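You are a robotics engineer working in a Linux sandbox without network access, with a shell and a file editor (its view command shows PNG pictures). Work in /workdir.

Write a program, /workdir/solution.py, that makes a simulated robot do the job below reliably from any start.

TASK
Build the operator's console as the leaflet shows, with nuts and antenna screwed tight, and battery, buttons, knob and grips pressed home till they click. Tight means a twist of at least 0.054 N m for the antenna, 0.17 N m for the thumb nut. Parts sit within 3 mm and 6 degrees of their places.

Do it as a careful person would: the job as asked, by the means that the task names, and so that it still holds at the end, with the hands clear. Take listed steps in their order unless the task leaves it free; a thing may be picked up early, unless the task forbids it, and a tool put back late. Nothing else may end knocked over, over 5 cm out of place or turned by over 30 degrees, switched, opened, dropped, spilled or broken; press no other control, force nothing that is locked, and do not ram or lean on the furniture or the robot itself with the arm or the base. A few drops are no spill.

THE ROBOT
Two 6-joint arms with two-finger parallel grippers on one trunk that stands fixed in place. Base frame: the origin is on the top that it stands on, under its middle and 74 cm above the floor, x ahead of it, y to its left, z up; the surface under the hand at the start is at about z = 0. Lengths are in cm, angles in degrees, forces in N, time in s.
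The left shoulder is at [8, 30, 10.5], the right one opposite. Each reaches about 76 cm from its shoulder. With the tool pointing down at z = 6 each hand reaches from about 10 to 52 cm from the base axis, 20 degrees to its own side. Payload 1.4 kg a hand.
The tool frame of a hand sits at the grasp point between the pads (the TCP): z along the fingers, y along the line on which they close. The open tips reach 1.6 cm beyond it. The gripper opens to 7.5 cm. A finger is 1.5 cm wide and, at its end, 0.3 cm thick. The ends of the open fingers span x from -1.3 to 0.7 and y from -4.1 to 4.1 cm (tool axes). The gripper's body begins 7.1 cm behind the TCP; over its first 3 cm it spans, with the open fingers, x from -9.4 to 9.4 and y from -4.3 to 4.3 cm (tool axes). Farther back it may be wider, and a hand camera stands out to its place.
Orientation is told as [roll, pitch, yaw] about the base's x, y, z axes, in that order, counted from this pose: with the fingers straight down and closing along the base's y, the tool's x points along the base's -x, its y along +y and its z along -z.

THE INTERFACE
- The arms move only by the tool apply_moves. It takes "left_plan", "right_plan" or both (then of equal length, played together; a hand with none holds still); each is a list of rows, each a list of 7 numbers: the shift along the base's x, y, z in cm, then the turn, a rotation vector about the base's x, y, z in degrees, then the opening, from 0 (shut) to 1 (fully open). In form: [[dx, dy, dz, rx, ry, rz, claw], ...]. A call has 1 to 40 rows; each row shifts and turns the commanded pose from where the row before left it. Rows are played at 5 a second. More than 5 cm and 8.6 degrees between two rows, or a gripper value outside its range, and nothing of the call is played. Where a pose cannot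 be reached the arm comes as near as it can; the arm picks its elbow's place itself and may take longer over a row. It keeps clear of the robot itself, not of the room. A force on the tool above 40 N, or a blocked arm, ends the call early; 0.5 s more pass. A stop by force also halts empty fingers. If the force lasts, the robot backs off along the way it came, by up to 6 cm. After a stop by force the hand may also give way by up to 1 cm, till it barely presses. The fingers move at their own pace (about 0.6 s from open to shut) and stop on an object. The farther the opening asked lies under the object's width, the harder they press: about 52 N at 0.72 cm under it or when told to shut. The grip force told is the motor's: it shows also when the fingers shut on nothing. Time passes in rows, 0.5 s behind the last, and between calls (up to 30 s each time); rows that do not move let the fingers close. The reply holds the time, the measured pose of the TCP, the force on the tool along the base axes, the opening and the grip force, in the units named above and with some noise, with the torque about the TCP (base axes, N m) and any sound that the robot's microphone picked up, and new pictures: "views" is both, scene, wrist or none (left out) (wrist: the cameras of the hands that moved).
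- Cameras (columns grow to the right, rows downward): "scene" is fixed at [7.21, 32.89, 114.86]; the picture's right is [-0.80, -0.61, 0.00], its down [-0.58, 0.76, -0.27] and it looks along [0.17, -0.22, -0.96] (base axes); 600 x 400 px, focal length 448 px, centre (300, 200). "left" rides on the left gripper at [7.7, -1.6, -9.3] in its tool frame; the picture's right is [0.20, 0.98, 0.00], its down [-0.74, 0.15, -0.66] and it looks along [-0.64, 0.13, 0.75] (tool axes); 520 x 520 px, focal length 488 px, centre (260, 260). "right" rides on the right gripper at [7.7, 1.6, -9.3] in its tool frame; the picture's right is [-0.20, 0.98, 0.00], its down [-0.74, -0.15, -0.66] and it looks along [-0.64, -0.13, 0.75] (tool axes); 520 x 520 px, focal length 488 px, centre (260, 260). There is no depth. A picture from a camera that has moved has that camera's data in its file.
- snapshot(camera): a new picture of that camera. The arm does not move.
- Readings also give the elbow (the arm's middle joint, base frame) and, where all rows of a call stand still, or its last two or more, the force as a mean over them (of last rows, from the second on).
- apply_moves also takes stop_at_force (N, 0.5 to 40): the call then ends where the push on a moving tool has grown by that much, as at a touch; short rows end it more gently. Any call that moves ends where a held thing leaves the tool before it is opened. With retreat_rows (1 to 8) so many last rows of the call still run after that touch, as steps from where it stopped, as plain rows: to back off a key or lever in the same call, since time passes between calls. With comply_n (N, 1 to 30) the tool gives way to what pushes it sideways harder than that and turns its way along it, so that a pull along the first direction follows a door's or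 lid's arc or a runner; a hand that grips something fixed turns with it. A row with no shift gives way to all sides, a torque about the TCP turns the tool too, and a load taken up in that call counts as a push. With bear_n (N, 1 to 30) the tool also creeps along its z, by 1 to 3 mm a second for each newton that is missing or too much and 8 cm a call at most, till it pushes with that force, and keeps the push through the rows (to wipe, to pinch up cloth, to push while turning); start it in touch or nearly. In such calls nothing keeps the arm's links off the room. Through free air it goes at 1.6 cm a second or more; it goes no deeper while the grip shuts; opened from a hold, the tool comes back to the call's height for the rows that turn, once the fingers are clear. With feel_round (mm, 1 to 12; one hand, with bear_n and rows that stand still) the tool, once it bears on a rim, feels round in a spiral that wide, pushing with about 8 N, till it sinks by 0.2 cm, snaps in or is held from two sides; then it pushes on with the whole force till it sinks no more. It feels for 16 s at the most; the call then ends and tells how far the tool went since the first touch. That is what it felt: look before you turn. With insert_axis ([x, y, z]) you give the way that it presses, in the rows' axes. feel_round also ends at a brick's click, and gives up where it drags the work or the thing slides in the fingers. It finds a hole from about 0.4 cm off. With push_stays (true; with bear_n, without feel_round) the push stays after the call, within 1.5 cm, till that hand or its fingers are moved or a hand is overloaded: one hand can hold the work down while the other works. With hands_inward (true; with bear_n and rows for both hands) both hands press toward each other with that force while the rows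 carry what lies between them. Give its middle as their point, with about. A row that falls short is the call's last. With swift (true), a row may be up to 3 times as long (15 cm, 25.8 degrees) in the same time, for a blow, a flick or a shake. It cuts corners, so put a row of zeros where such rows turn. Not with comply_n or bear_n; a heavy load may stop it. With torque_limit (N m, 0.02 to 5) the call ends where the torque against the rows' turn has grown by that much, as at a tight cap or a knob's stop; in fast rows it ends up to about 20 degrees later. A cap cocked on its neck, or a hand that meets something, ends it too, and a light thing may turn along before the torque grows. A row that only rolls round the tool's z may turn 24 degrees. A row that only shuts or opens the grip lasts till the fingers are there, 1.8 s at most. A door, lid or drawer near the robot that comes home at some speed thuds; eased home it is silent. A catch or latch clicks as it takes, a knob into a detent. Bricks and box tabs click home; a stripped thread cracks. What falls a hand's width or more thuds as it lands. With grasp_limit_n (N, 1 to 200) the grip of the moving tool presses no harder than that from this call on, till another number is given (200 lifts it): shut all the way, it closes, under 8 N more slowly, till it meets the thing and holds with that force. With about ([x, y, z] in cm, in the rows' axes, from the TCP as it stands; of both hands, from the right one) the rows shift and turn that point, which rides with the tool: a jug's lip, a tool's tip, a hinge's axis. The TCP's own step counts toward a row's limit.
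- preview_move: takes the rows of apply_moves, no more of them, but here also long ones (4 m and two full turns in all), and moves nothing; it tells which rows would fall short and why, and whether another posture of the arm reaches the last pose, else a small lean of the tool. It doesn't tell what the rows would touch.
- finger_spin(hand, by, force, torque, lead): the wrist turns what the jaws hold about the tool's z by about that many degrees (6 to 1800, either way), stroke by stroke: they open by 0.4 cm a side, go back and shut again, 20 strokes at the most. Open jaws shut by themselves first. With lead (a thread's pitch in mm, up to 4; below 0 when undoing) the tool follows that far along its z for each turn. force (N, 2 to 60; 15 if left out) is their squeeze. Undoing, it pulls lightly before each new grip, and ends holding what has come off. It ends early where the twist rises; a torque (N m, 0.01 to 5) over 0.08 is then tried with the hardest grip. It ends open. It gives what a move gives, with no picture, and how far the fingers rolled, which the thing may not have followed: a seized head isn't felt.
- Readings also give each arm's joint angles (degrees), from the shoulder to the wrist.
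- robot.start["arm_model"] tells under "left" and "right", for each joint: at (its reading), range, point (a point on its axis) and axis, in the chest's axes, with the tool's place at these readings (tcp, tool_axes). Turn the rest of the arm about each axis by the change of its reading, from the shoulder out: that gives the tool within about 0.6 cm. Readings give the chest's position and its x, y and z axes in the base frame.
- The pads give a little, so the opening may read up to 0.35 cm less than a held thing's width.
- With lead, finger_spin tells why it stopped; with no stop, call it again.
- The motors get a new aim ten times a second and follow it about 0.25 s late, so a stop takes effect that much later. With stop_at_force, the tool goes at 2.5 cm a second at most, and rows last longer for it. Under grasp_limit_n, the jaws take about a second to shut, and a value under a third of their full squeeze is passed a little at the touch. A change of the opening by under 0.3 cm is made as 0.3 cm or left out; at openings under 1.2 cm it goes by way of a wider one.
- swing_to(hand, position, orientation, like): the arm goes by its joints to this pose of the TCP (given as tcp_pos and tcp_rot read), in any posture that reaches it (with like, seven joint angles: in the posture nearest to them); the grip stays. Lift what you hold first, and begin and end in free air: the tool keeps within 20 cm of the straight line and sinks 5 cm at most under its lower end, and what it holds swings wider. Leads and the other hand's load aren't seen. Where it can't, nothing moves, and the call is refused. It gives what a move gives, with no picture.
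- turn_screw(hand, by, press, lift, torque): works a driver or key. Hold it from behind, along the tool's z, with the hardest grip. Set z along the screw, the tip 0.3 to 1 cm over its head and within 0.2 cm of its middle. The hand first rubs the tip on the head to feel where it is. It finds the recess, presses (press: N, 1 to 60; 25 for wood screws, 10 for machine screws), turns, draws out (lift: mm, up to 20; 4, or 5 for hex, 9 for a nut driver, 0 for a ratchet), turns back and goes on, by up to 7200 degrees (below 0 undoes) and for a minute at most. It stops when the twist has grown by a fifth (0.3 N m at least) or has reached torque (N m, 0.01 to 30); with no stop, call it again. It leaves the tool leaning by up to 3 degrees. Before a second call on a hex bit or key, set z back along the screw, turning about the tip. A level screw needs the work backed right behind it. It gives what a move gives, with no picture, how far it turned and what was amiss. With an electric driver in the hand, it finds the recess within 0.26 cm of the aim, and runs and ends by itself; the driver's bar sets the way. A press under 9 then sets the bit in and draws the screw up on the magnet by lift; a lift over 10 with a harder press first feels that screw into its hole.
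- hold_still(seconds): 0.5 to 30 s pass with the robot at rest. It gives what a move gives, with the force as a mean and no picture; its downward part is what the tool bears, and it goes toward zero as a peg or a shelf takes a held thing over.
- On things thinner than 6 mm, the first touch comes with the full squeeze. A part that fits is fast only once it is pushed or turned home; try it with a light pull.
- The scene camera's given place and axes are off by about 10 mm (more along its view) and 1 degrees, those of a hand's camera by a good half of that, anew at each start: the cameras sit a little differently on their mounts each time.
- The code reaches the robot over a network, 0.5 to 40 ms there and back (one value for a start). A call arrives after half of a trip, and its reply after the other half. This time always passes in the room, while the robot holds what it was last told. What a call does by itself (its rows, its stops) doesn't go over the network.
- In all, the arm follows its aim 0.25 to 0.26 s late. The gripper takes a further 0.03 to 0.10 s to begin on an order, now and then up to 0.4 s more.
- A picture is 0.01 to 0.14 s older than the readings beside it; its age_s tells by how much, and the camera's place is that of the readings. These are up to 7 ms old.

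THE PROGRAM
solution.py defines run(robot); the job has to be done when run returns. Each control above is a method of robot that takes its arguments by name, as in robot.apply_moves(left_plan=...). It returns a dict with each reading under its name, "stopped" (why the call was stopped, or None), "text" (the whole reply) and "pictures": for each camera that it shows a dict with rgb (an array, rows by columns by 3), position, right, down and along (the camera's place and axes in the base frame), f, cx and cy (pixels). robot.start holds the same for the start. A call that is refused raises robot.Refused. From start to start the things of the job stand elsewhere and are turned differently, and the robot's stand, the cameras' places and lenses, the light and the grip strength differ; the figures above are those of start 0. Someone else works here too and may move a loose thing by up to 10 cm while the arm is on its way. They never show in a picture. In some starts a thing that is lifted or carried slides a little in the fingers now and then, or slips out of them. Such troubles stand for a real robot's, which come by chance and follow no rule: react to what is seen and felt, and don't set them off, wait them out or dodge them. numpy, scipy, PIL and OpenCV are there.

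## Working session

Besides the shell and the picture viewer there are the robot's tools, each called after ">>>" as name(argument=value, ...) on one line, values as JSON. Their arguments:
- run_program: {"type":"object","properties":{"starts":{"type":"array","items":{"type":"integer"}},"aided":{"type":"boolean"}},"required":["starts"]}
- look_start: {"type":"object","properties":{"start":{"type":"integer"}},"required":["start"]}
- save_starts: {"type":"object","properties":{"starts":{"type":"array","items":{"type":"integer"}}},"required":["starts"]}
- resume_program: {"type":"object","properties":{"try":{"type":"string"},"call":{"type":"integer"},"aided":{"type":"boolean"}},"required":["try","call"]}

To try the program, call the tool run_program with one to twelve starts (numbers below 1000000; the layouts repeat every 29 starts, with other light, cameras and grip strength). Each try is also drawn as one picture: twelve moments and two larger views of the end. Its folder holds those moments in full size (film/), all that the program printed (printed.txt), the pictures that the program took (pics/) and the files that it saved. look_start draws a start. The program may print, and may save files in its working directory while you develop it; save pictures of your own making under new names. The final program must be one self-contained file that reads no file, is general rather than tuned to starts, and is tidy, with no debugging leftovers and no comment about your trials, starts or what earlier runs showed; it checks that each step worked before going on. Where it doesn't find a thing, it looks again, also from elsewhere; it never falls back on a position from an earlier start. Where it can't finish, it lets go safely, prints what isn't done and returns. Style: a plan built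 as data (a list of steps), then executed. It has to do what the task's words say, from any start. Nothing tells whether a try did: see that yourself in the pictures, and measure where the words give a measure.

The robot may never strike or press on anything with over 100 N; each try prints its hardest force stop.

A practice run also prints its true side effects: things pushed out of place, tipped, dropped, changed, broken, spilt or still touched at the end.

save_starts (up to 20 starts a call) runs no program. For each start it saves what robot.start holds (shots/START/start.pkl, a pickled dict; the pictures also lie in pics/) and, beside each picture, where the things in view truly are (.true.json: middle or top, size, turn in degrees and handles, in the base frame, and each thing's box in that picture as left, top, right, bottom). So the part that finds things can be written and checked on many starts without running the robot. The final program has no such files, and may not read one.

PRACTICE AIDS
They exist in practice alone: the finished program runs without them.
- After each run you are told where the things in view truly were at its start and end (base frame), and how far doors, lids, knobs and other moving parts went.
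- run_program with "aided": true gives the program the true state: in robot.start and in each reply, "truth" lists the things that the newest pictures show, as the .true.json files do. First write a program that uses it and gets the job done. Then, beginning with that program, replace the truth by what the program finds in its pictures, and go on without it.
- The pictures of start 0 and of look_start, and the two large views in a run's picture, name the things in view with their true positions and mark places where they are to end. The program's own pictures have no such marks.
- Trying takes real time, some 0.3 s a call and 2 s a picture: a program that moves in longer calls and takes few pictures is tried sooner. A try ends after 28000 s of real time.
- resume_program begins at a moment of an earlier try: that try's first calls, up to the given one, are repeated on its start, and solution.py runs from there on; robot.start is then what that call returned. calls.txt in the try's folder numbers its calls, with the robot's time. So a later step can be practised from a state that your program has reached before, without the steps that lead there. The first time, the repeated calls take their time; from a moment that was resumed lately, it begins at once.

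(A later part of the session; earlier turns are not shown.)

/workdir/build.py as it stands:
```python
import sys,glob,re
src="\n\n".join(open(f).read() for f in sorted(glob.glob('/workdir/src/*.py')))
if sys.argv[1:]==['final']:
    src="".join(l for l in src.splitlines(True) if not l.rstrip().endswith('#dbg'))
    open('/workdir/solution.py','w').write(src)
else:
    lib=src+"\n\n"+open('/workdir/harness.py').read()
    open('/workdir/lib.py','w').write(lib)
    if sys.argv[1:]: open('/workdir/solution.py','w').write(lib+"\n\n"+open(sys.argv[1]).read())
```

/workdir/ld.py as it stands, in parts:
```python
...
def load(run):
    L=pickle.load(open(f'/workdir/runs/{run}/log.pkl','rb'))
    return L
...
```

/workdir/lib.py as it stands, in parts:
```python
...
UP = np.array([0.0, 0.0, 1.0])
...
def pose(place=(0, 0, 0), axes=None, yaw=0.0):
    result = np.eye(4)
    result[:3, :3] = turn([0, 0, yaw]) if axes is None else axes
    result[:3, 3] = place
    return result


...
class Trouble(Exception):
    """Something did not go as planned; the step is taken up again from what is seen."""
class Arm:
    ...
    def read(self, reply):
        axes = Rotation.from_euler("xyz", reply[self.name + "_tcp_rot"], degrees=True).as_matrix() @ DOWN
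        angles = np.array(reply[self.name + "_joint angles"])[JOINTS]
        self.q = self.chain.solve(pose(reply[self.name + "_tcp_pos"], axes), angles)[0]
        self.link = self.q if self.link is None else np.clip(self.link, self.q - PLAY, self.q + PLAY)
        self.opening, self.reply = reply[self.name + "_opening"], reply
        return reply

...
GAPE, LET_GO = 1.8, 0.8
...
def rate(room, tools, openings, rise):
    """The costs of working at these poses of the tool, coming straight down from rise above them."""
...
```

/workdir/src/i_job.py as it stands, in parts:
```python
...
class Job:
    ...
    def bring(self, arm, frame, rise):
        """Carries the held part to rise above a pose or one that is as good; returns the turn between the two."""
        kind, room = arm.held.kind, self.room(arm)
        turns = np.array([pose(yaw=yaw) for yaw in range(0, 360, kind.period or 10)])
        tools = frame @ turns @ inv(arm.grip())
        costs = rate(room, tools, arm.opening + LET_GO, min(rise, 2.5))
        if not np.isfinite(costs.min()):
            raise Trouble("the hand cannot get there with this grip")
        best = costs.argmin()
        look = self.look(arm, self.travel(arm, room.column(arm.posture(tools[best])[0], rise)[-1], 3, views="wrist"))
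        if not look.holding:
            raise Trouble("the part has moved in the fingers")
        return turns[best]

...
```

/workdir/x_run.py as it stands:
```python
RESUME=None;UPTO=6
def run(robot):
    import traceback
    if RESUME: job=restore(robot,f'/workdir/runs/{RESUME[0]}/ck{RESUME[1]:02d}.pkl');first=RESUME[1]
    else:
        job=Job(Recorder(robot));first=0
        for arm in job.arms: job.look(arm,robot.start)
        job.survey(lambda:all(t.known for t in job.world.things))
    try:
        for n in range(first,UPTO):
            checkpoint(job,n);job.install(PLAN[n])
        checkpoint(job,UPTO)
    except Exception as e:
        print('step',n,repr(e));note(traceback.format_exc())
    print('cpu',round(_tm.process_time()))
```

View /workdir/runs/011_start0/looks/0029.jpg

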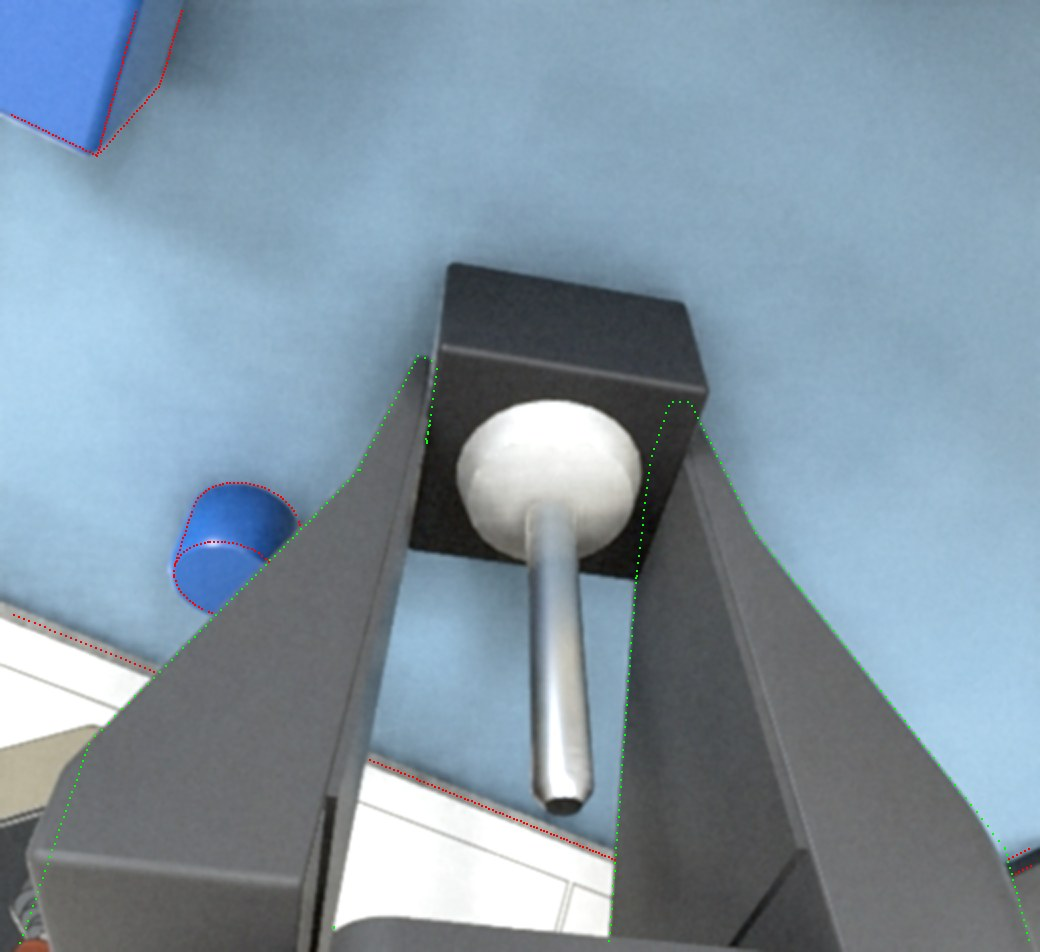

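```bash
cd /workdir && python - <<'E'
import re
p='src/i_job.py';s=open(p).read()
s=s.replace("""        costs = rate(room, tools, arm.opening + LET_GO, min(rise, 2.5))
        if not np.isfinite(costs.min()):
            raise Trouble("the hand cannot get there with this grip")
""","""        costs = np.min([rate(room, pose(UP * lift) @ tools, arm.opening + LET_GO, min(rise, 2.5) - lift) + 20 * lift
                        for lift in (0, 0.4)], axis=0)
        if not np.isfinite(costs.min()):
            raise Trouble("the hand cannot get there with this grip")
""")
open(p,'w').write(s)
E
sed -i 's/UPTO=6/UPTO=19/' x_run.py; python build.py x_run.py
```

```text
(no output)
```

>>> run_program(starts=[0,1], aided=true)

```text
start 0: the program ran to its end; ended at 180 s after 101 calls; force stops 0; side effects: console radio is still touched; picture: runs/012_start0/film.png
truly, at the start (base frame, cm): circuit board middle [48.1, -9.4, 2.1], turned -73.0 degrees; face panel middle [47.7, 41.0, 1.0], turned -90.0 degrees; radio module middle [17.2, -5.1, 2.3], turned 30.0 degrees; joystick module middle [48.4, 11.2, 3.6], turned 26.0 degrees; dust boot middle [30.9, 40.1, 1.0], turned 146.0 degrees; joystick module middle [26.7, -15.0, 3.6], turned -139.0 degrees; dust boot middle [24.0, -35.3, 1.0], turned -17.0 degrees; battery middle [45.8, 3.3, 1.2], turned 7.0 degrees; antenna middle [39.6, -35.9, 3.1], turned -120.0 degrees; ball grip middle [31.5, 55.7, 1.4], turned -33.0 degrees; thumb nut middle [13.8, 39.5, 0.8], turned -20.0 degrees; ball grip middle [18.8, -29.1, 1.4], turned -98.0 degrees; thumb nut middle [15.3, 4.2, 0.8], turned -105.0 degrees; green button middle [45.6, -41.1, 0.7], turned -24.0 degrees; yellow button middle [15.1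, 34.9, 0.7], turned -12.0 degrees; blue button middle [53.6, 8.9, 0.7], turned 172.0 degrees
truly, at the end (base frame, cm): circuit board middle [48.1, -9.4, 2.1], turned -73.0 degrees; face panel middle [47.7, 41.0, 1.0], turned -90.0 degrees; radio module middle [36.4, 0.5, 6.4], turned 91.0 degrees; joystick module middle [28.0, 16.0, 4.6], turned 0.0 degrees; dust boot middle [30.9, 40.1, 1.0], turned 146.0 degrees; joystick module middle [27.9, 0.0, 4.6], turned 90.0 degrees; dust boot middle [24.0, -35.3, 1.0], turned -17.0 degrees; battery middle [45.8, 3.3, 1.2], turned 7.0 degrees; antenna middle [39.6, -35.9, 3.1], turned -120.0 degrees; ball grip middle [31.5, 55.7, 1.4], turned -33.0 degrees; thumb nut middle [13.8, 39.5, 0.8], turned -20.0 degrees; ball grip middle [18.8, -29.1, 1.4], turned -98.0 degrees; thumb nut middle [15.3, 4.2, 0.8], turned -105.0 degrees; green button middle [45.6, -41.1, 0.7], turned -24.0 degrees; yellow button middle [15.1, 34.9, 0.7], turned -12.0 degrees; blue button middle [53.6, 8.9, 0.7], turned 172.0 degrees
step 2 Trouble('the part has moved in the fingers')
cpu 28

start 1: the program ran to its end; ended at 25 s after 9 calls; force stops 0; side effects: none; picture: runs/012_start1/film.png
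truly, at the start (base frame, cm): circuit board middle [33.3, -39.6, 2.1], turned -67.0 degrees; face panel middle [44.3, 20.6, 1.0], turned -85.0 degrees; radio module middle [43.6, -11.7, 2.3], turned -140.0 degrees; joystick module middle [31.0, 15.0, 3.6], turned 50.0 degrees; dust boot middle [14.8, -17.2, 1.0], turned -149.0 degrees; joystick module middle [12.3, -10.6, 3.6], turned -162.0 degrees; dust boot middle [50.7, -18.8, 1.0], turned 156.0 degrees; battery middle [19.3, 14.8, 1.2], turned 48.0 degrees; antenna middle [50.6, -42.2, 3.1], turned -110.0 degrees; ball grip middle [14.3, 26.8, 1.4], turned -102.0 degrees; thumb nut middle [32.1, 30.8, 0.8], turned -39.0 degrees; ball grip middle [35.3, -56.2, 1.4], turned 130.0 degrees; thumb nut middle [12.5, -48.7, 0.8], turned -42.0 degrees; green button middle [51.7, -61.2, 0.7], turned -153.0 degrees; yellow button middle [31.0, 20.3, 0.7], turned 178.0 degrees; blue button middle [19.6, -43.3, 0.7], turned -123.0 degrees
truly, at the end (base frame, cm): circuit board middle [33.3, -39.6, 2.1], turned -67.0 degrees; face panel middle [44.3, 20.6, 1.0], turned -85.0 degrees; radio module middle [43.6, -11.7, 2.3], turned -140.0 degrees; joystick module middle [31.0, 15.0, 3.6], turned 50.0 degrees; dust boot middle [14.8, -17.2, 1.0], turned -149.0 degrees; joystick module middle [12.3, -10.6, 3.6], turned -162.0 degrees; dust boot middle [50.7, -18.8, 1.0], turned 156.0 degrees; battery middle [19.3, 14.8, 1.2], turned 48.0 degrees; antenna middle [50.6, -42.2, 3.1], turned -110.0 degrees; ball grip middle [14.3, 26.8, 1.4], turned -102.0 degrees; thumb nut middle [32.1, 30.8, 0.8], turned -39.0 degrees; ball grip middle [35.3, -56.2, 1.4], turned 130.0 degrees; thumb nut middle [12.5, -48.7, 0.8], turned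 -42.0 degrees; green button middle [51.7, -61.2, 0.7], turned -153.0 degrees; yellow button middle [31.0, 20.3, 0.7], turned 178.0 degrees; blue button middle [19.6, -43.3, 0.7], turned -123.0 degrees
step 0 Trouble('no luck')
cpu 17
```

```bash
cd /workdir/runs/012_start0 && sed -n '/CHECKPOINT 0/,$p' notes.txt | cut -c1-170 | grep -v -E " blob|track|LOOK|late|trim" | head -90; cd ../012_start1; grep -v -E " blob|track|late|trim" notes.txt | cut -c1-150 | tail -22
```

```text
[21 61s] CHECKPOINT 0 call 21
[21 61s] PLAN joystick module 7.57 left [47.6  11.09] lean [-0. -0.] None
[23 69s]   home 11.84 over 6.20 turn [1.08 3.17 0.12]
[25 71s]   home 2.11 over 0.23 turn [ 0.58  0.27 -0.34]
[32 80s]   home 0.93 over 0.67 turn [ 0.44  0.79 -0.32]
[34 83s] GRIP joystick module left opening 3.30 pad in part [-0.04 -0.03  1.69] off [ 0.04 -0.02  0.16  0.16  0.24  0.01]
[35 85s]   held 1 edges 0.72 like 0.62 surprise 1.12 drift 1.28 [ 0.06  0.   -0.06 -0.12 -0.47 -0.08]
[35 85s]   home 6.51 over 1.55 turn [ 0.1  -0.5  -0.14]
[37 87s]   held 1 edges 0.70 like 0.59 surprise 0.04 drift 0.17 [ 0.01 -0.   -0.01 -0.02 -0.04  0.02]
[37 87s]   home 2.65 over 0.47 turn [ 0.49  1.28 -0.37]
[43 95s]   held 1 edges 0.70 like 0.58 surprise 0.25 drift 0.50 [ 0.02  0.01 -0.03  0.02 -0.16 -0.1 ]
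[43 95s]   home 0.61 over 0.40 turn [0.5  0.71 0.37]
[45 97s]   held 1 edges 0.71 like 0.57 surprise 0.25 drift 0.47 [ 0.02  0.01 -0.02 -0.01 -0.14 -0.12]
[45 97s]   home 0.14 over 0.39 turn [0.43 0.55 0.09]
[46 99s]   held 1 edges 0.67 like 0.52 surprise 0.34 drift 0.59 [ 0.03  0.01 -0.03 -0.04 -0.19 -0.1 ]
[46 99s] SUNK joystick module below entry 0.26 [-0.07  0.03  0.66  0.33  0.84  0.  ]
[47 100s] PUSH 3 [-0.03  0.02  0.68 -0.18 -0.29  0.1 ] [2.5, -0.4, 8.2]
[48 101s]   held 1 edges 0.74 like 0.51 surprise 0.24 drift 0.47 [-0.01 -0.   -0.   -0.11  0.36 -0.13]
[48 101s] RELAXED [-0.07  0.03  0.68 -0.16 -0.22  0.11]
[50 104s] DONE joystick module False [0. 0. 0.]
[50 104s] CHECKPOINT 1 call 50
[50 104s] PLAN joystick module 5.48 right [ 25.97 -15.21] lean [-0. -0.] None
[52 111s]   home 17.68 over 6.58 turn [ 0.4  -0.44  0.12]
[54 113s]   home 0.81 over 0.53 turn [-0.83  0.88  0.36]
[56 115s] GRIP joystick module right opening 3.30 pad in part [-0.01  0.03  1.86] off [-0.03  0.01 -0.01  0.25 -0.01 -0.83]
[57 120s]   held 1 edges 0.72 like 0.49 surprise 1.74 drift 0.81 [ 0.01  0.07 -0.08  0.1   0.11 -0.01]
[57 120s]   home 6.13 over 1.49 turn [ 0.42 -0.69  0.05]
[59 121s]   held 1 edges 0.67 like 0.42 surprise 2.07 drift 0.93 [ 0.01  0.07 -0.08  0.16  0.16 -0.06]
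[59 121s]   home 0.91 over 0.23 turn [-0.01  0.53  0.34]
[64 127s]   held 1 edges 0.64 like 0.44 surprise 1.98 drift 0.78 [ 0.01  0.07 -0.08  0.04  0.11 -0.03]
[64 127s]   home 0.92 over 0.11 turn [-0.62 -0.13  0.09]
[72 137s]   held 1 edges 0.66 like 0.42 surprise 2.40 drift 1.13 [ 0.01  0.09 -0.09  0.27  0.08 -0.03]
[72 137s]   home 2.25 over 0.11 turn [-0.57  0.36  0.26]
[77 143s]   held 1 edges 0.71 like 0.43 surprise 2.89 drift 0.99 [ 0.02  0.08 -0.09  0.09 -0.05  0.16]
[77 143s]   home 0.45 over 0.23 turn [-0.46  0.23 -0.04]
[82 149s]   held 1 edges 0.69 like 0.42 surprise 3.11 drift 1.21 [ 0.02  0.09 -0.1   0.24 -0.06  0.18]
[82 149s]   home 1.32 over 0.20 turn [-0.44  0.67 -0.54]
[87 155s]   held 1 edges 0.70 like 0.42 surprise 0.07 drift 0.24 [ 0.    0.01 -0.01  0.04 -0.04  0.05]
[87 155s]   home 0.32 over 0.31 turn [-0.43  0.33 -0.08]
[88 156s]   held 1 edges 0.71 like 0.39 surprise 0.15 drift 0.12 [ 0.    0.01 -0.02 -0.08 -0.02  0.09]
[88 156s]   held 4 edges 0.70 like 0.40 surprise 0.04 drift 0.18 [ 0.    0.02 -0.02 -0.06 -0.02  0.16]
[88 156s] SUNK joystick module below entry 0.25 [ 0.05 -0.04  0.58 -0.3  -0.33 -0.35]
[89 158s] PUSH 3 [ 0.02  0.01  0.49 -0.19 -0.09  0.29] [3.0, 2.5, 13.6]
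[90 159s]   held 1 edges 0.71 like 0.39 surprise 0.19 drift 0.14 [ 0.    0.01 -0.02 -0.05 -0.02  0.12]
[90 159s]   held 4 edges 0.70 like 0.39 surprise 0.05 drift 0.25 [ 0.    0.02 -0.02 -0.01 -0.04  0.17]
[90 159s] RELAXED [ 0.   -0.07  0.57 -0.35 -0.01  0.43]
[92 162s] DONE joystick module False [0. 0. 0.]
[92 162s] CHECKPOINT 2 call 92
[92 162s] PLAN radio module 6.78 left [16.32 -5.24] lean [-0. -0.] None
[94 170s]   home 10.47 over 6.50 turn [-0.23 -0.23  0.59]
[96 172s]   home 2.55 over 0.64 turn [ 0.67  0.14 -0.3 ]
[98 174s]   home 0.76 over 0.44 turn [ 1.11 -0.68 -0.28]
[100 176s] GRIP radio module left opening 2.71 pad in part [-0.08 -0.    1.64] off [-0.07  0.01  0.16  0.32 -0.72 -0.39]
[101 180s]   held 1 edges 0.77 like 0.32 surprise 0.51 drift 0.75 [ 0.    0.01  0.02  0.18  0.59 -0.12]
[101 180s]   held 4 edges 0.73 like 0.32 surprise 0.24 drift 0.82 [ 0.01  0.02  0.03  0.41  0.57 -0.32]
[101 180s] TROUBLE the part has moved in the fingers
[101 180s] Traceback (most recent call last):
  File "solution.py", line 1651, in run
    checkpoint(job,n);job.install(PLAN[n])
                      ~~~~~~~~~~~^^^^^^^^^
  File "solution.py", line 1564, in install
    return self.insert(plan.grip.arm, step)
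           ~~~~~~~~~~~^^^^^^^^^^^^^^^^^^^^^
  File "solution.py", line 1517, in insert
    turned = self.bring(arm, self.seat(step), max(depth + 1.8, 4.6 if lever > 10 else 0))
  File "solution.py", line 1493, in bring
    raise Trouble("the part has moved in the fingers")
<run_path>.Trouble: the part has moved in the fingers

[9 25s] NO VIEW [ 47. -44.   0.]
[9 25s] NO VIEW [ 44. -58.   0.]
[9 25s] NO VIEW [ 28. -60.   0.]
[9 25s] CHECKPOINT 0 call 9
[9 25s] PLAN joystick module 5.62 left [30.14 15.05] lean [-0. -0.] None
[9 25s] TROUBLE there is no free way for the arm
[9 25s] PLAN joystick module 5.62 left [30.14 15.05] lean [-0. -0.] None
[9 25s] TROUBLE there is no free way for the arm
[9 25s] PLAN joystick module 5.62 left [30.14 15.05] lean [-0. -0.] None
[9 25s] TROUBLE there is no free way for the arm
[9 25s] PLAN joystick module 5.62 left [30.14 15.05] lean [-0. -0.] None
[9 25s] TROUBLE there is no free way for the arm
[9 25s] PLAN joystick module 5.62 left [30.14 15.05] lean [-0. -0.] None
[9 25s] TROUBLE there is no free way for the arm
[9 25s] Traceback (most recent call last):
  File "solution.py", line 1651, in run
    checkpoint(job,n);job.install(PLAN[n])
                      ~~~~~~~~~~~^^^^^^^^^
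  File "solution.py", line 1570, in install
    raise Trouble("no luck")
<run_path>.Trouble: no luck
```

View /workdir/runs/012_start0/looks/0050.jpg

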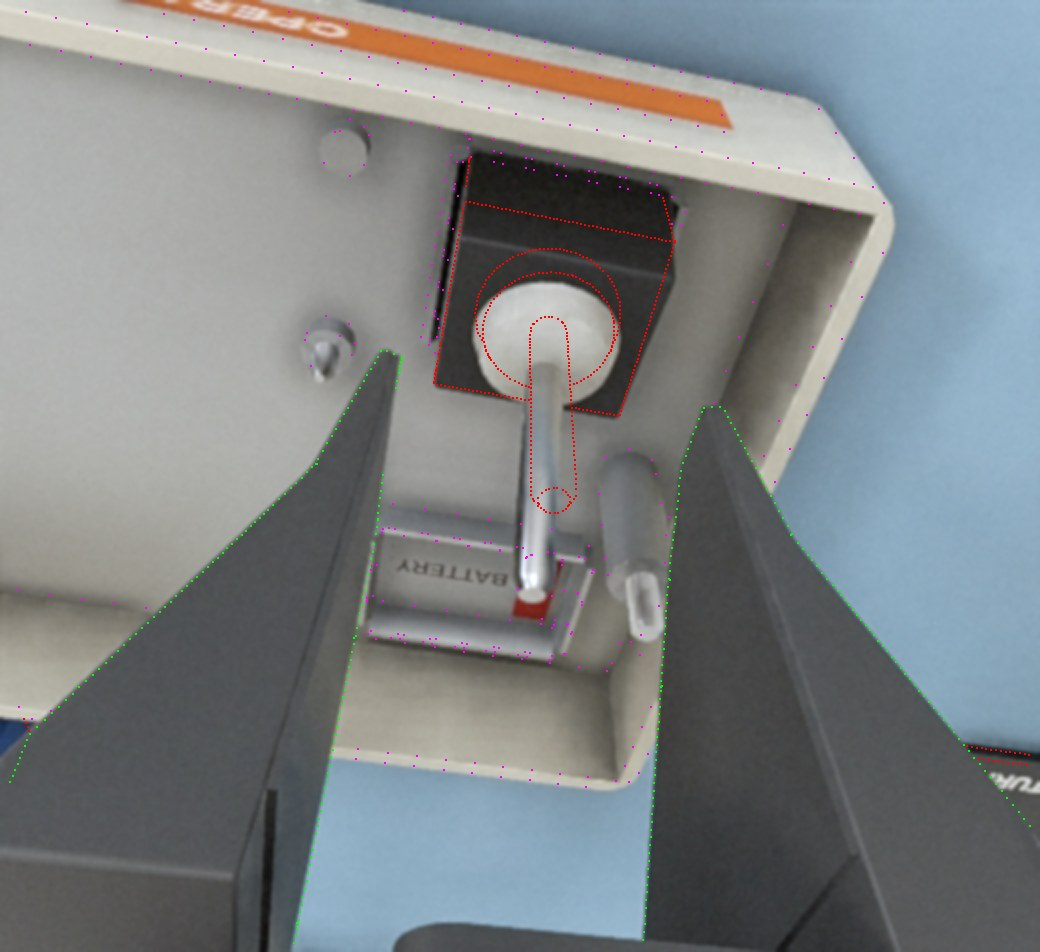

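```bash
cd /workdir && cat replay.py | head -30; python - <<'E'
import pickle,json
f=open('runs/012_start0/log.pkl','rb');n=0
while True:
    try: name,k,r=pickle.load(f)
    except EOFError: break
    if n in (46,47,48,49,50,92,101):
        for t in r.get('truth') or []:
            if 'joy' in t['name'] or 'case' in t['name'] : print(n,{k:v for k,v in t.items() if k not in('box',)})
    n+=1
E
```

```text
# replay.py RUN [upto]: feeds a log's pictures through the world model (cwd scratch)
import sys,pickle,json,glob
exec(open('/workdir/lib.py').read())
def entries(run):
    f=open(f'/workdir/runs/{run}/log.pkl','rb')
    while True:
        try: name,k,r=pickle.load(f)
        except EOFError: return
        for p in r['pictures'].values(): p['rgb']=cv2.imdecode(p['png'],1)[:,:,::-1]
        yield name,k,r
def truths(s):
    out=[]
    for f in glob.glob(f'/workdir/shots/{s%29}/pics/*.true.json'):
        d=json.load(open(f));d=d if isinstance(d,list) else d.get('things',d)
        out+=[(t['name'],np.array(t.get('centre') or t.get('middle')),t.get('yaw',0)) for t in d]
    return out
class R: pass
def replay(run):
    _os.makedirs(run,exist_ok=True);_os.chdir(run)
    global _LOG;_LOG=None
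    it=entries(run);r=R();r.start=next(it)[2];job=Job(r);_STATE['calls']=0
    for a in job.arms: job.look(a,r.start)
    for n,(name,k,rep) in enumerate(it,1):
        _STATE['calls']=n
        for a in job.arms:
            if a.name+'_tcp_pos' in rep: a.read(rep)
        for a in job.arms:
            if a.name in rep['pictures']: job.look(a,rep)
    _os.chdir('..');return job
if __name__=='__main__' and sys.argv[0].endswith('replay.py'):
46 {'name': 'joystick module', 'centre': [27.3, 15.9, 5.1], 'size': [3.4, 3.4, 7.2], 'yaw': 0.0, 'tilt': 1, 'foot_top_z': [1.4, 8.7]}
46 {'name': 'joystick module', 'centre': [26.7, -15.0, 3.6], 'size': [3.4, 3.4, 7.2], 'yaw': -139.0, 'tilt': 0, 'foot_top_z': [0.0, 7.2]}
47 {'name': 'joystick module', 'centre': [27.3, 16.0, 5.1], 'size': [3.4, 3.4, 7.2], 'yaw': 0.0, 'tilt': 0, 'foot_top_z': [1.5, 8.7]}
47 {'name': 'joystick module', 'centre': [26.7, -15.0, 3.6], 'size': [3.4, 3.4, 7.2], 'yaw': -139.0, 'tilt': 0, 'foot_top_z': [0.0, 7.2]}
48 {'name': 'joystick module', 'centre': [27.3, 16.0, 5.1], 'size': [3.4, 3.4, 7.2], 'yaw': 0.0, 'tilt': 0, 'foot_top_z': [1.5, 8.7]}
48 {'name': 'joystick module', 'centre': [26.7, -15.0, 3.6], 'size': [3.4, 3.4, 7.2], 'yaw': -139.0, 'tilt': 0, 'foot_top_z': [0.0, 7.2]}
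49 {'name': 'joystick module', 'centre': [28.0, 16.0, 4.6], 'size': [3.4, 3.4, 7.2], 'yaw': 0.0, 'tilt': 14, 'foot_top_z': [0.7, 8.5]}
49 {'name': 'joystick module', 'centre': [26.7, -15.0, 3.6], 'size': [3.4, 3.4, 7.2], 'yaw': -139.0, 'tilt': 0, 'foot_top_z': [0.0, 7.2]}
50 {'name': 'joystick module', 'centre': [28.0, 16.0, 4.6], 'size': [3.4, 3.4, 7.2], 'yaw': 0.0, 'tilt': 14, 'foot_top_z': [0.7, 8.5]}
50 {'name': 'joystick module', 'centre': [26.7, -15.0, 3.6], 'size': [3.4, 3.4, 7.2], 'yaw': -139.0, 'tilt': 0, 'foot_top_z': [0.0, 7.2]}
92 {'name': 'joystick module', 'centre': [28.0, 16.0, 4.6], 'size': [3.4, 3.4, 7.2], 'yaw': 0.0, 'tilt': 14, 'foot_top_z': [0.7, 8.5]}
92 {'name': 'joystick module', 'centre': [27.9, 0.0, 4.6], 'size': [3.4, 3.4, 7.2], 'yaw': 90.0, 'tilt': 15, 'foot_top_z': [0.7, 8.5]}
101 {'name': 'joystick module', 'centre': [28.0, 16.0, 4.6], 'size': [3.4, 3.4, 7.2], 'yaw': 0.0, 'tilt': 14, 'foot_top_z': [0.7, 8.5]}
101 {'name': 'joystick module', 'centre': [27.9, 0.0, 4.6], 'size': [3.4, 3.4, 7.2], 'yaw': 90.0, 'tilt': 15, 'foot_top_z': [0.7, 8.5]}
```

View /workdir/runs/012_start0/looks/0046.jpg

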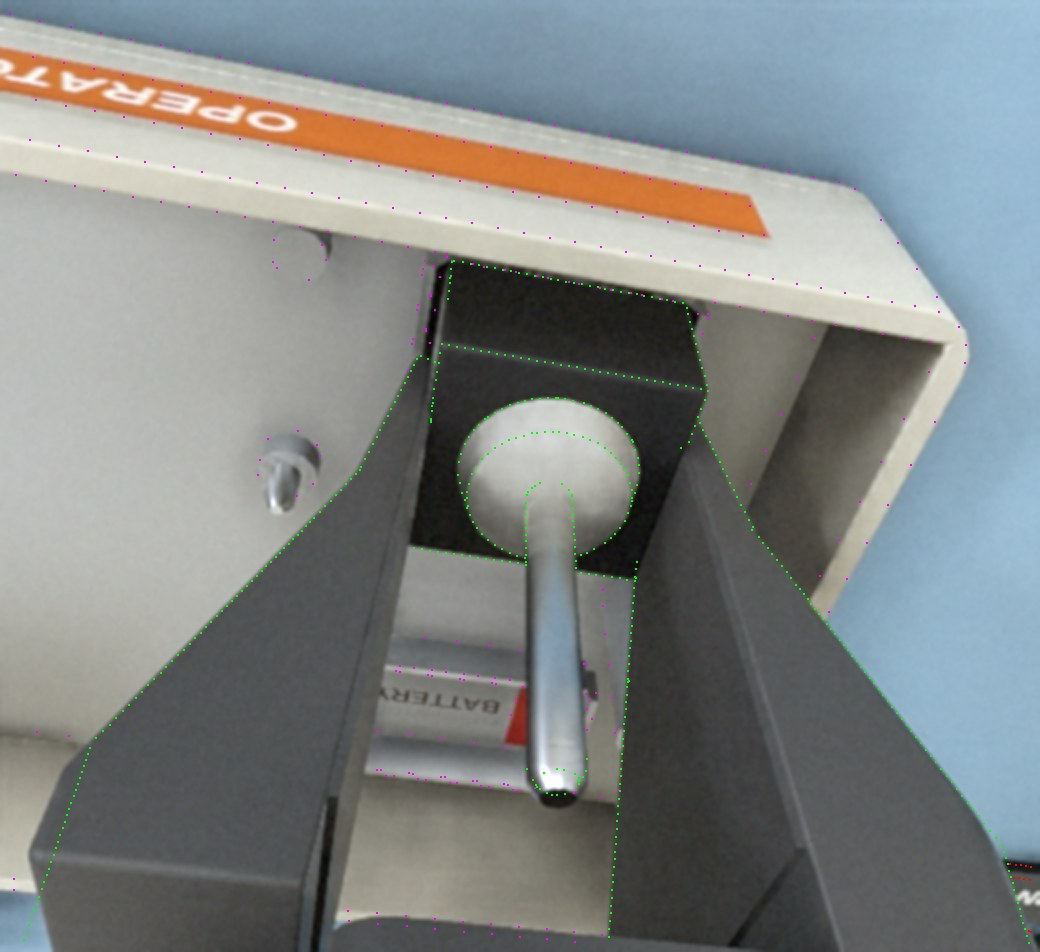

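```bash
cd /workdir && ls t*.py | tr '\n' ' '; cat > crop.py <<'E'
# crop.py RUN call x0 y0 x1 y1 scale [call x0...]: raw crops side by side -> tmp/c.png
import sys,pickle,cv2,numpy as np
def pics(run):
    f=open(f'/workdir/runs/{run}/log.pkl','rb');n=0;out={}
    while True:
        try: name,k,r=pickle.load(f)
        except EOFError: return out
        for c,p in r['pictures'].items():
            if c!='scene': out[n]=p['png']
        n+=1
P=pics(sys.argv[1]);a=list(map(int,sys.argv[2:]));ims=[]
for i in range(0,len(a),6):
    n,x0,y0,x1,y1,s=a[i:i+6];im=cv2.imdecode(P[n],1)[y0:y1,x0:x1]
    im=(255*np.clip(im/200,0,1)**0.6).astype(np.uint8);ims.append(cv2.resize(im,None,fx=s,fy=s,interpolation=cv2.INTER_CUBIC))
h=max(i.shape[0] for i in ims);cv2.imwrite('/workdir/tmp/c.png',np.hstack([np.pad(i,((0,h-i.shape[0]),(0,4),(0,0))) for i in ims]))
E
python crop.py 012_start0 34 195 120 365 420 3 101 180 120 380 420 3
```

```text
t1.py t10.py t11.py t12.py t13.py t14.py t15.py t16.py t17.py t18.py t19.py t2.py t20.py t21.py t22.py t23.py t24.py t25.py t26.py t27.py t28.py t29.py t3.py t4.py t5.py t6.py t7.py t8.py t9.py 
```

View /workdir/tmp/c.png

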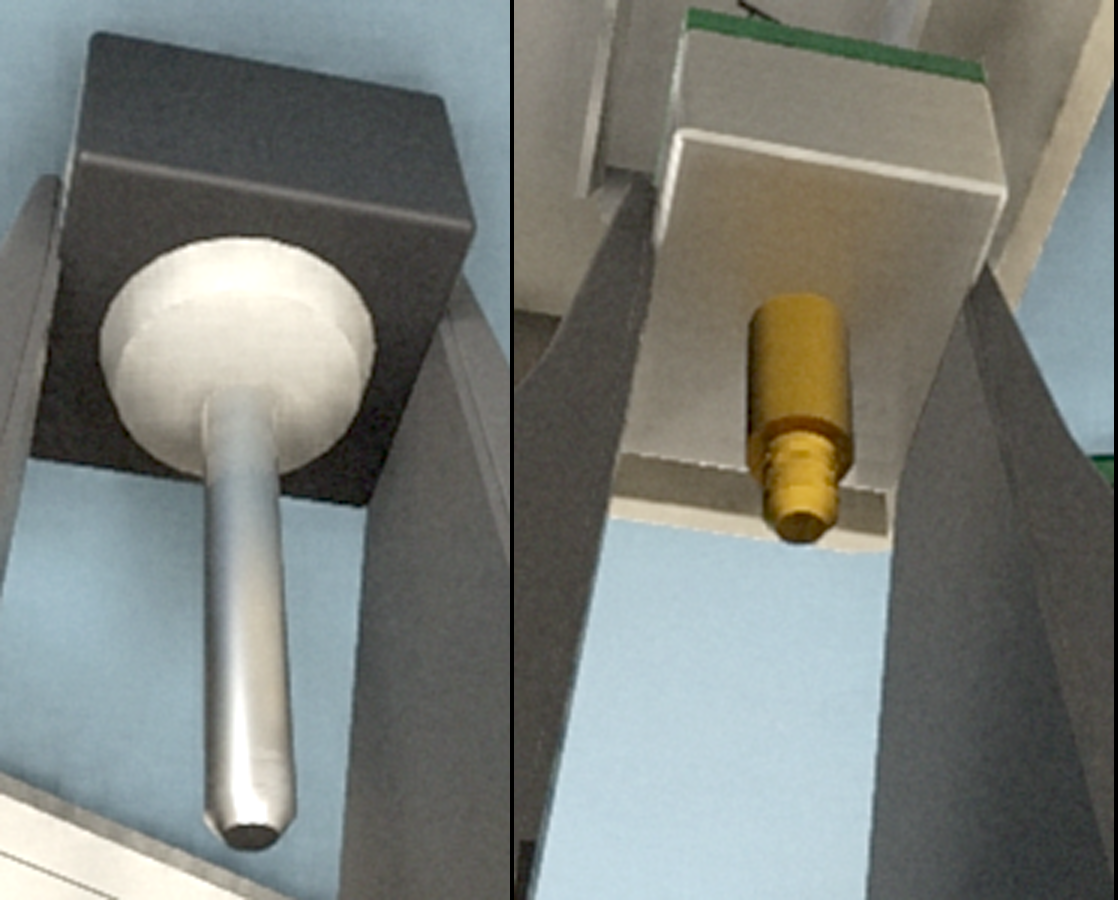

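```bash
cd /workdir/runs/012_start1; grep -E "LOOK|FOUND|NO VIEW|TEXT|STOP" notes.txt | cut -c1-190 | head -40
```

```text
[0 0s] LOOK left [39.89 29.32 10.41] seen []
[0 0s]  FOUND dial knob [ 50.58 -18.64   6.81] False
[0 0s] LOOK right [ 39.74 -29.37  12.37] seen ['dial knob']
[4 12s]  FOUND case [ 31.56 -11.7  -91.52] False
[4 12s]  FOUND face panel [ 43.72  19.86 -85.5 ] False
[4 12s]  FOUND joystick module [ 30.4   14.35 -40.69] False
[4 12s]  FOUND yellow button [30.3  19.77 35.19] False
[4 12s]  FOUND dial knob [25.07 21.29 38.8 ] [ 51.07 -18.46  -6.9 ]
[4 12s]  FOUND white button [ 28.23   3.23 -43.42] False
[4 12s] LOOK left [30.88 10.59 21.56] seen ['case', 'face panel', 'joystick module', 'yellow button', 'dial knob', 'white button']
[5 16s]  FOUND battery [18.61 14.32 47.76] False
[5 16s]  FOUND ball grip [13.69 26.51 36.14] False
[5 16s] LOOK left [13.78 13.39 22.08] seen ['case', 'dial knob', 'white button', 'battery', 'ball grip']
[6 19s] LOOK left [46.47 11.38 21.86] seen ['case', 'face panel', 'joystick module', 'white button']
[7 21s] LOOK left [45.74 23.88 21.67] seen ['face panel', 'yellow button']
[8 23s]  FOUND thumb nut [ 31.08  30.81 -32.53] False
[8 23s] LOOK left [29.26 24.41 21.66] seen ['face panel', 'joystick module', 'dial knob', 'yellow button', 'thumb nut']
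[9 25s]  FOUND leaflet [  22.07   48.96 -179.4 ] False
[9 25s] LOOK left [21.27 27.01 16.31] seen ['face panel', 'ball grip', 'dial knob', 'thumb nut', 'leaflet']
[9 25s] NO VIEW [31. -8.  0.]
[9 25s] NO VIEW [ 13. -11.   0.]
[9 25s] NO VIEW [46. -8.  0.]
[9 25s] NO VIEW [ 47. -26.   0.]
[9 25s] NO VIEW [ 33. -25.   0.]
[9 25s] NO VIEW [ 22. -32.   0.]
[9 25s] NO VIEW [ 13. -50.   0.]
[9 25s] NO VIEW [ 30. -46.   0.]
[9 25s] NO VIEW [ 47. -44.   0.]
[9 25s] NO VIEW [ 44. -58.   0.]
[9 25s] NO VIEW [ 28. -60.   0.]
```

```bash
cd /workdir; cat sheet.py | head -12; python sheet.py 012_start1 0.5 0 9; grep -E "blob|track leaf" runs/012_start1/notes.txt | grep -E "^\[(0|9) " | cut -c1-200; grep -h "FOUND leaflet" runs/0*/notes.txt | cut -c1-100
```

```text
import sys,cv2,numpy as np,glob
# sheet.py RUN n1 n2 ... : overlay pictures side by side
run=sys.argv[1];ims=[]
sc=float(sys.argv[2])
for n in sys.argv[3:]:
    im=cv2.imread((f'/workdir/scratch/{run[2:]}' if run[:2]=='s/' else f'/workdir/runs/{run}')+f'/looks/{int(n):04d}.jpg');im=cv2.resize(im,None,fx=sc,fy=sc,interpolation=cv2.INTER_AREA);cv2.putText(im,n,(5,20),0,.7,(255,255,255),2);ims.append(im)
k=int(np.ceil(np.sqrt(len(ims)*1.3))) if len(ims)>3 else len(ims)
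while len(ims)%k: ims.append(ims[0]*0)
cv2.imwrite('/workdir/tmp/s.png',np.vstack([np.hstack(ims[i:i+k]) for i in range(0,len(ims),k)]))
[0 0s]  blob 84046 [42.28 26.38] [('face panel', '0.19 0.26 0.47'), ('face panel', '0.11 0.19 0.36'), ('face panel', '0.10 0.15 0.45')]
[0 0s]  blob 20407 [ 37.59 -37.11] [('circuit board', '0.06 0.20 0.25'), ('circuit board', '0.04 0.14 0.25'), ('circuit board', '0.04 0.17 0.30')]
[0 0s]  blob 13793 [ 66.87 -25.36] [('face panel', '0.14 0.42 0.38'), ('circuit board', '0.08 0.39 0.39'), ('case', '0.07 0.29 0.27')]
[0 0s]  blob 9391 [ 39.35 -21.59] [('radio module', '0.14 0.31 0.63'), ('white button', '0.12 0.36 1.00'), ('radio module', '0.11 0.27 0.75')]
[0 0s]  blob 8326 [ 64.45 -40.31] [('dial knob', '0.22 0.43 1.00'), ('ball in its dish', '0.12 0.39 0.71'), ('radio module', '0.10 0.26 0.85')]
[0 0s]  blob 1142 [ 51.21 -17.9 ] [('dial knob', '0.47 0.82 0.81'), ('dust boot', '0.40 0.57 0.47'), ('white button', '0.23 0.52 0.82')]
[9 25s]  blob 11139 [22.77 52.62] [('leaflet', '0.60 1.02 0.04'), ('case', '0.14 0.38 0.25'), ('case', '0.10 0.33 0.32')]
[9 25s]   track leaflet 0.00 edges 1.02 like 0.59 surprise 0.00 share 0.04 bare 0.00 [-0.  0.  0.] True
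[9 25s]  blob 2568 [ 6.91 29.74] [('joystick module', '0.21 0.42 0.43'), ('antenna', '0.10 0.16 0.77'), ('joystick module', '0.06 0.16 0.46')]
[6 14s]  FOUND leaflet [ 57.3    6.31 -89.82] False
[14 39s]  FOUND leaflet [ 55.33 -24.86 -88.01] False
[6 14s]  FOUND leaflet [ 55.11   4.35 -92.33] False
[7 18s]  FOUND leaflet [ 55.24  25.43 -88.87] False
[6 14s]  FOUND leaflet [ 56.07   3.31 -91.8 ] False
[10 24s]  FOUND leaflet [20.   59.53 -0.66] [ 56.05   3.53 -91.36]
[6 17s]  FOUND leaflet [ 56.65   6.28 -90.45] False
[6 18s]  FOUND leaflet [ 56.74   6.43 -90.11] False
[9 25s]  FOUND leaflet [  22.07   48.96 -179.4 ] False
```

View /workdir/tmp/s.png

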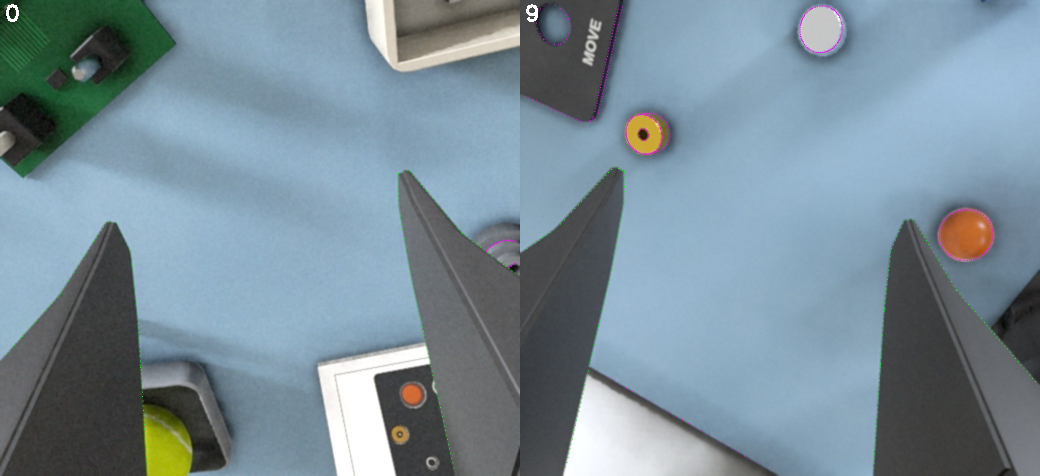

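```bash
cd /workdir/runs/012_start0 && sed -n '/^\[57 /,/^\[88 /p' notes.txt | cut -c1-130 | grep -E "late|trim|home|track case" | sed 's/  */ /g' | head -80
```

```text
[57 120s] late [ 0.14 -0.32 -0.34 0.17 -0. -0.05] way [ 1 1 1 -1 -1 1]
[57 120s] track case 0.00 edges 0.79 like 0.71 surprise 2.91 share 0.35 bare 0.01 [ 0.15 0.06 -0. ] True
[57 120s] home 6.13 over 1.49 turn [ 0.42 -0.69 0.05]
[58 121s] late [-0. -0. 0.22 0.22 -0. -0. ] way [ 0 1 1 -1 1 0]
[59 121s] track case 0.00 edges 0.80 like 0.73 surprise 11.12 share 0.39 bare 0.02 [ 0.19 -0.02 0.1 ] True
[59 121s] home 0.91 over 0.23 turn [-0.01 0.53 0.34]
[60 122s] late [-0. 0.53 -0. -0. 0. -0.51] way [-1 -1 1 1 -1 -1]
[60 122s] trim [-1.49 2.07 -0.11]
[61 124s] late [ 0. 0. -0. -0.51 0.25 0. ] way [ 0 0 0 -1 -1 0]
[61 124s] trim [-1.95 -0.79 -0.12]
[62 126s] late [ 0. -0. 0. 0.02 0.29 0. ] way [ 0 0 0 1 -1 0]
[62 126s] trim [-1.11 0.4 -0.14]
[63 127s] late [ 0. 0. -0. 0.12 0.08 -0.12] way [ 0 0 0 1 -1 1]
[63 127s] trim [-0.33 -0.03 0.07]
[64 127s] track case 0.00 edges 0.79 like 0.75 surprise 10.61 share 0.38 bare 0.01 [ 0.18 -0.05 0.1 ] True
[64 127s] home 0.92 over 0.11 turn [-0.62 -0.13 0.09]
[65 128s] late [ 0. 0.52 0.08 -0.04 -0.4 -0. ] way [ 1 -1 -1 1 1 1]
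[65 128s] trim [-1.04 1.3 0.23]
[66 130s] late [ 0. 0. 0. -0.18 0.06 -0.13] way [ 0 0 0 -1 -1 -1]
[66 130s] trim [-0.78 -0.5 -0.08]
[67 131s] late [-0. 0. 0. 0.09 0. 0. ] way [0 0 0 1 0 0]
[67 131s] trim [-0.52 -0.2 -0.13]
[68 133s] late [ 0. -0. 0. 0.06 0. 0. ] way [0 0 0 1 0 0]
[68 133s] trim [-0.48 -0.19 -0.18]
[69 134s] late [ 0. 0. -0. -0.16 0. -0.07] way [0 0 0 1 0 1]
[69 134s] trim [0.82 1.02 0.04]
[70 136s] late [ 0. 0. -0. -0.58 0. -0. ] way [ 0 0 0 -1 0 0]
[70 136s] trim [-1.67 -1.98 0.09]
[71 137s] late [0. 0. 0. 0.35 0. 0. ] way [0 0 0 1 0 0]
[72 137s] track case 0.00 edges 0.79 like 0.73 surprise 5.42 share 0.38 bare 0.00 [ 0.12 -0.07 0.05] True
[72 137s] home 2.25 over 0.11 turn [-0.57 0.36 0.26]
[73 139s] late [ 0. 0.19 0. 0.29 0. -0. ] way [ 1 -1 -1 1 1 -1]
[73 139s] trim [-0.08 0.6 -0.25]
[74 140s] late [ 0. 0. 0. -0. -0. 0.2] way [0 0 0 0 0 1]
[74 140s] trim [-0.08 0.93 -0.11]
[75 142s] late [ 0. 0. -0. 0.12 0.02 -0. ] way [ 0 0 0 -1 -1 0]
[75 142s] trim [ 0.39 0.63 -0.04]
[76 143s] late [ 0. 0. -0. 0.01 0. -0. ] way [ 0 0 0 -1 0 0]
[76 143s] trim [-0.01 0.11 -0.01]
[77 143s] track case 0.00 edges 0.81 like 0.73 surprise 2.31 share 0.38 bare 0.01 [ 0.03 -0. 0.08] True
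[77 143s] home 0.45 over 0.23 turn [-0.46 0.23 -0.04]
[78 144s] late [-0. 0. 0. 0. -0. -0.] way [ 1 -1 -1 1 1 1]
[78 144s] trim [0.28 1.38 0.11]
[79 146s] late [ 0. -0. 0. -0.12 -0.02 -0. ] way [ 0 0 0 -1 -1 0]
[79 146s] trim [-0.79 -1.23 0.16]
[80 148s] late [ 0. 0. -0. 0.28 0. -0.21] way [ 0 0 0 1 0 -1]
[80 148s] trim [-0.44 -0.63 -0.12]
[81 149s] late [ 0. 0. 0. -0.11 0. 0. ] way [0 0 0 1 0 0]
[81 149s] trim [ 0.27 0.25 -0.15]
[82 149s] track case 0.00 edges 0.79 like 0.73 surprise 3.92 share 0.38 bare 0.00 [ 0.05 -0.06 0.07] True
[82 149s] home 1.32 over 0.20 turn [-0.44 0.67 -0.54]
[83 150s] late [ 0. 0. 0. -0.26 0. -0.21] way [ 0 -1 -1 1 -1 1]
[83 150s] trim [1.34 1.62 0.12]
[84 152s] late [ 0. 0. 0. -0.07 0. -0. ] way [ 0 0 0 -1 0 0]
[84 152s] trim [-0.41 -0.59 0.2 ]
[85 153s] late [ 0. 0. -0. -0.02 0. -0.4 ] way [ 0 0 0 1 0 -1]
[85 153s] trim [ 0.03 0.51 -0.22]
[86 155s] late [ 0. -0. 0. -0. 0. 0.12] way [0 0 0 0 0 1]
[86 155s] trim [ 0.11 0.2 -0.07]
[87 155s] track case 0.00 edges 0.81 like 0.72 surprise 1.86 share 0.38 bare 0.01 [ 0.02 -0.03 0.07] True
[87 155s] home 0.32 over 0.31 turn [-0.43 0.33 -0.08]
[88 156s] late [ 0. 0.31 -0. 0. 0. -0. ] way [0 1 0 0 0 0]
```

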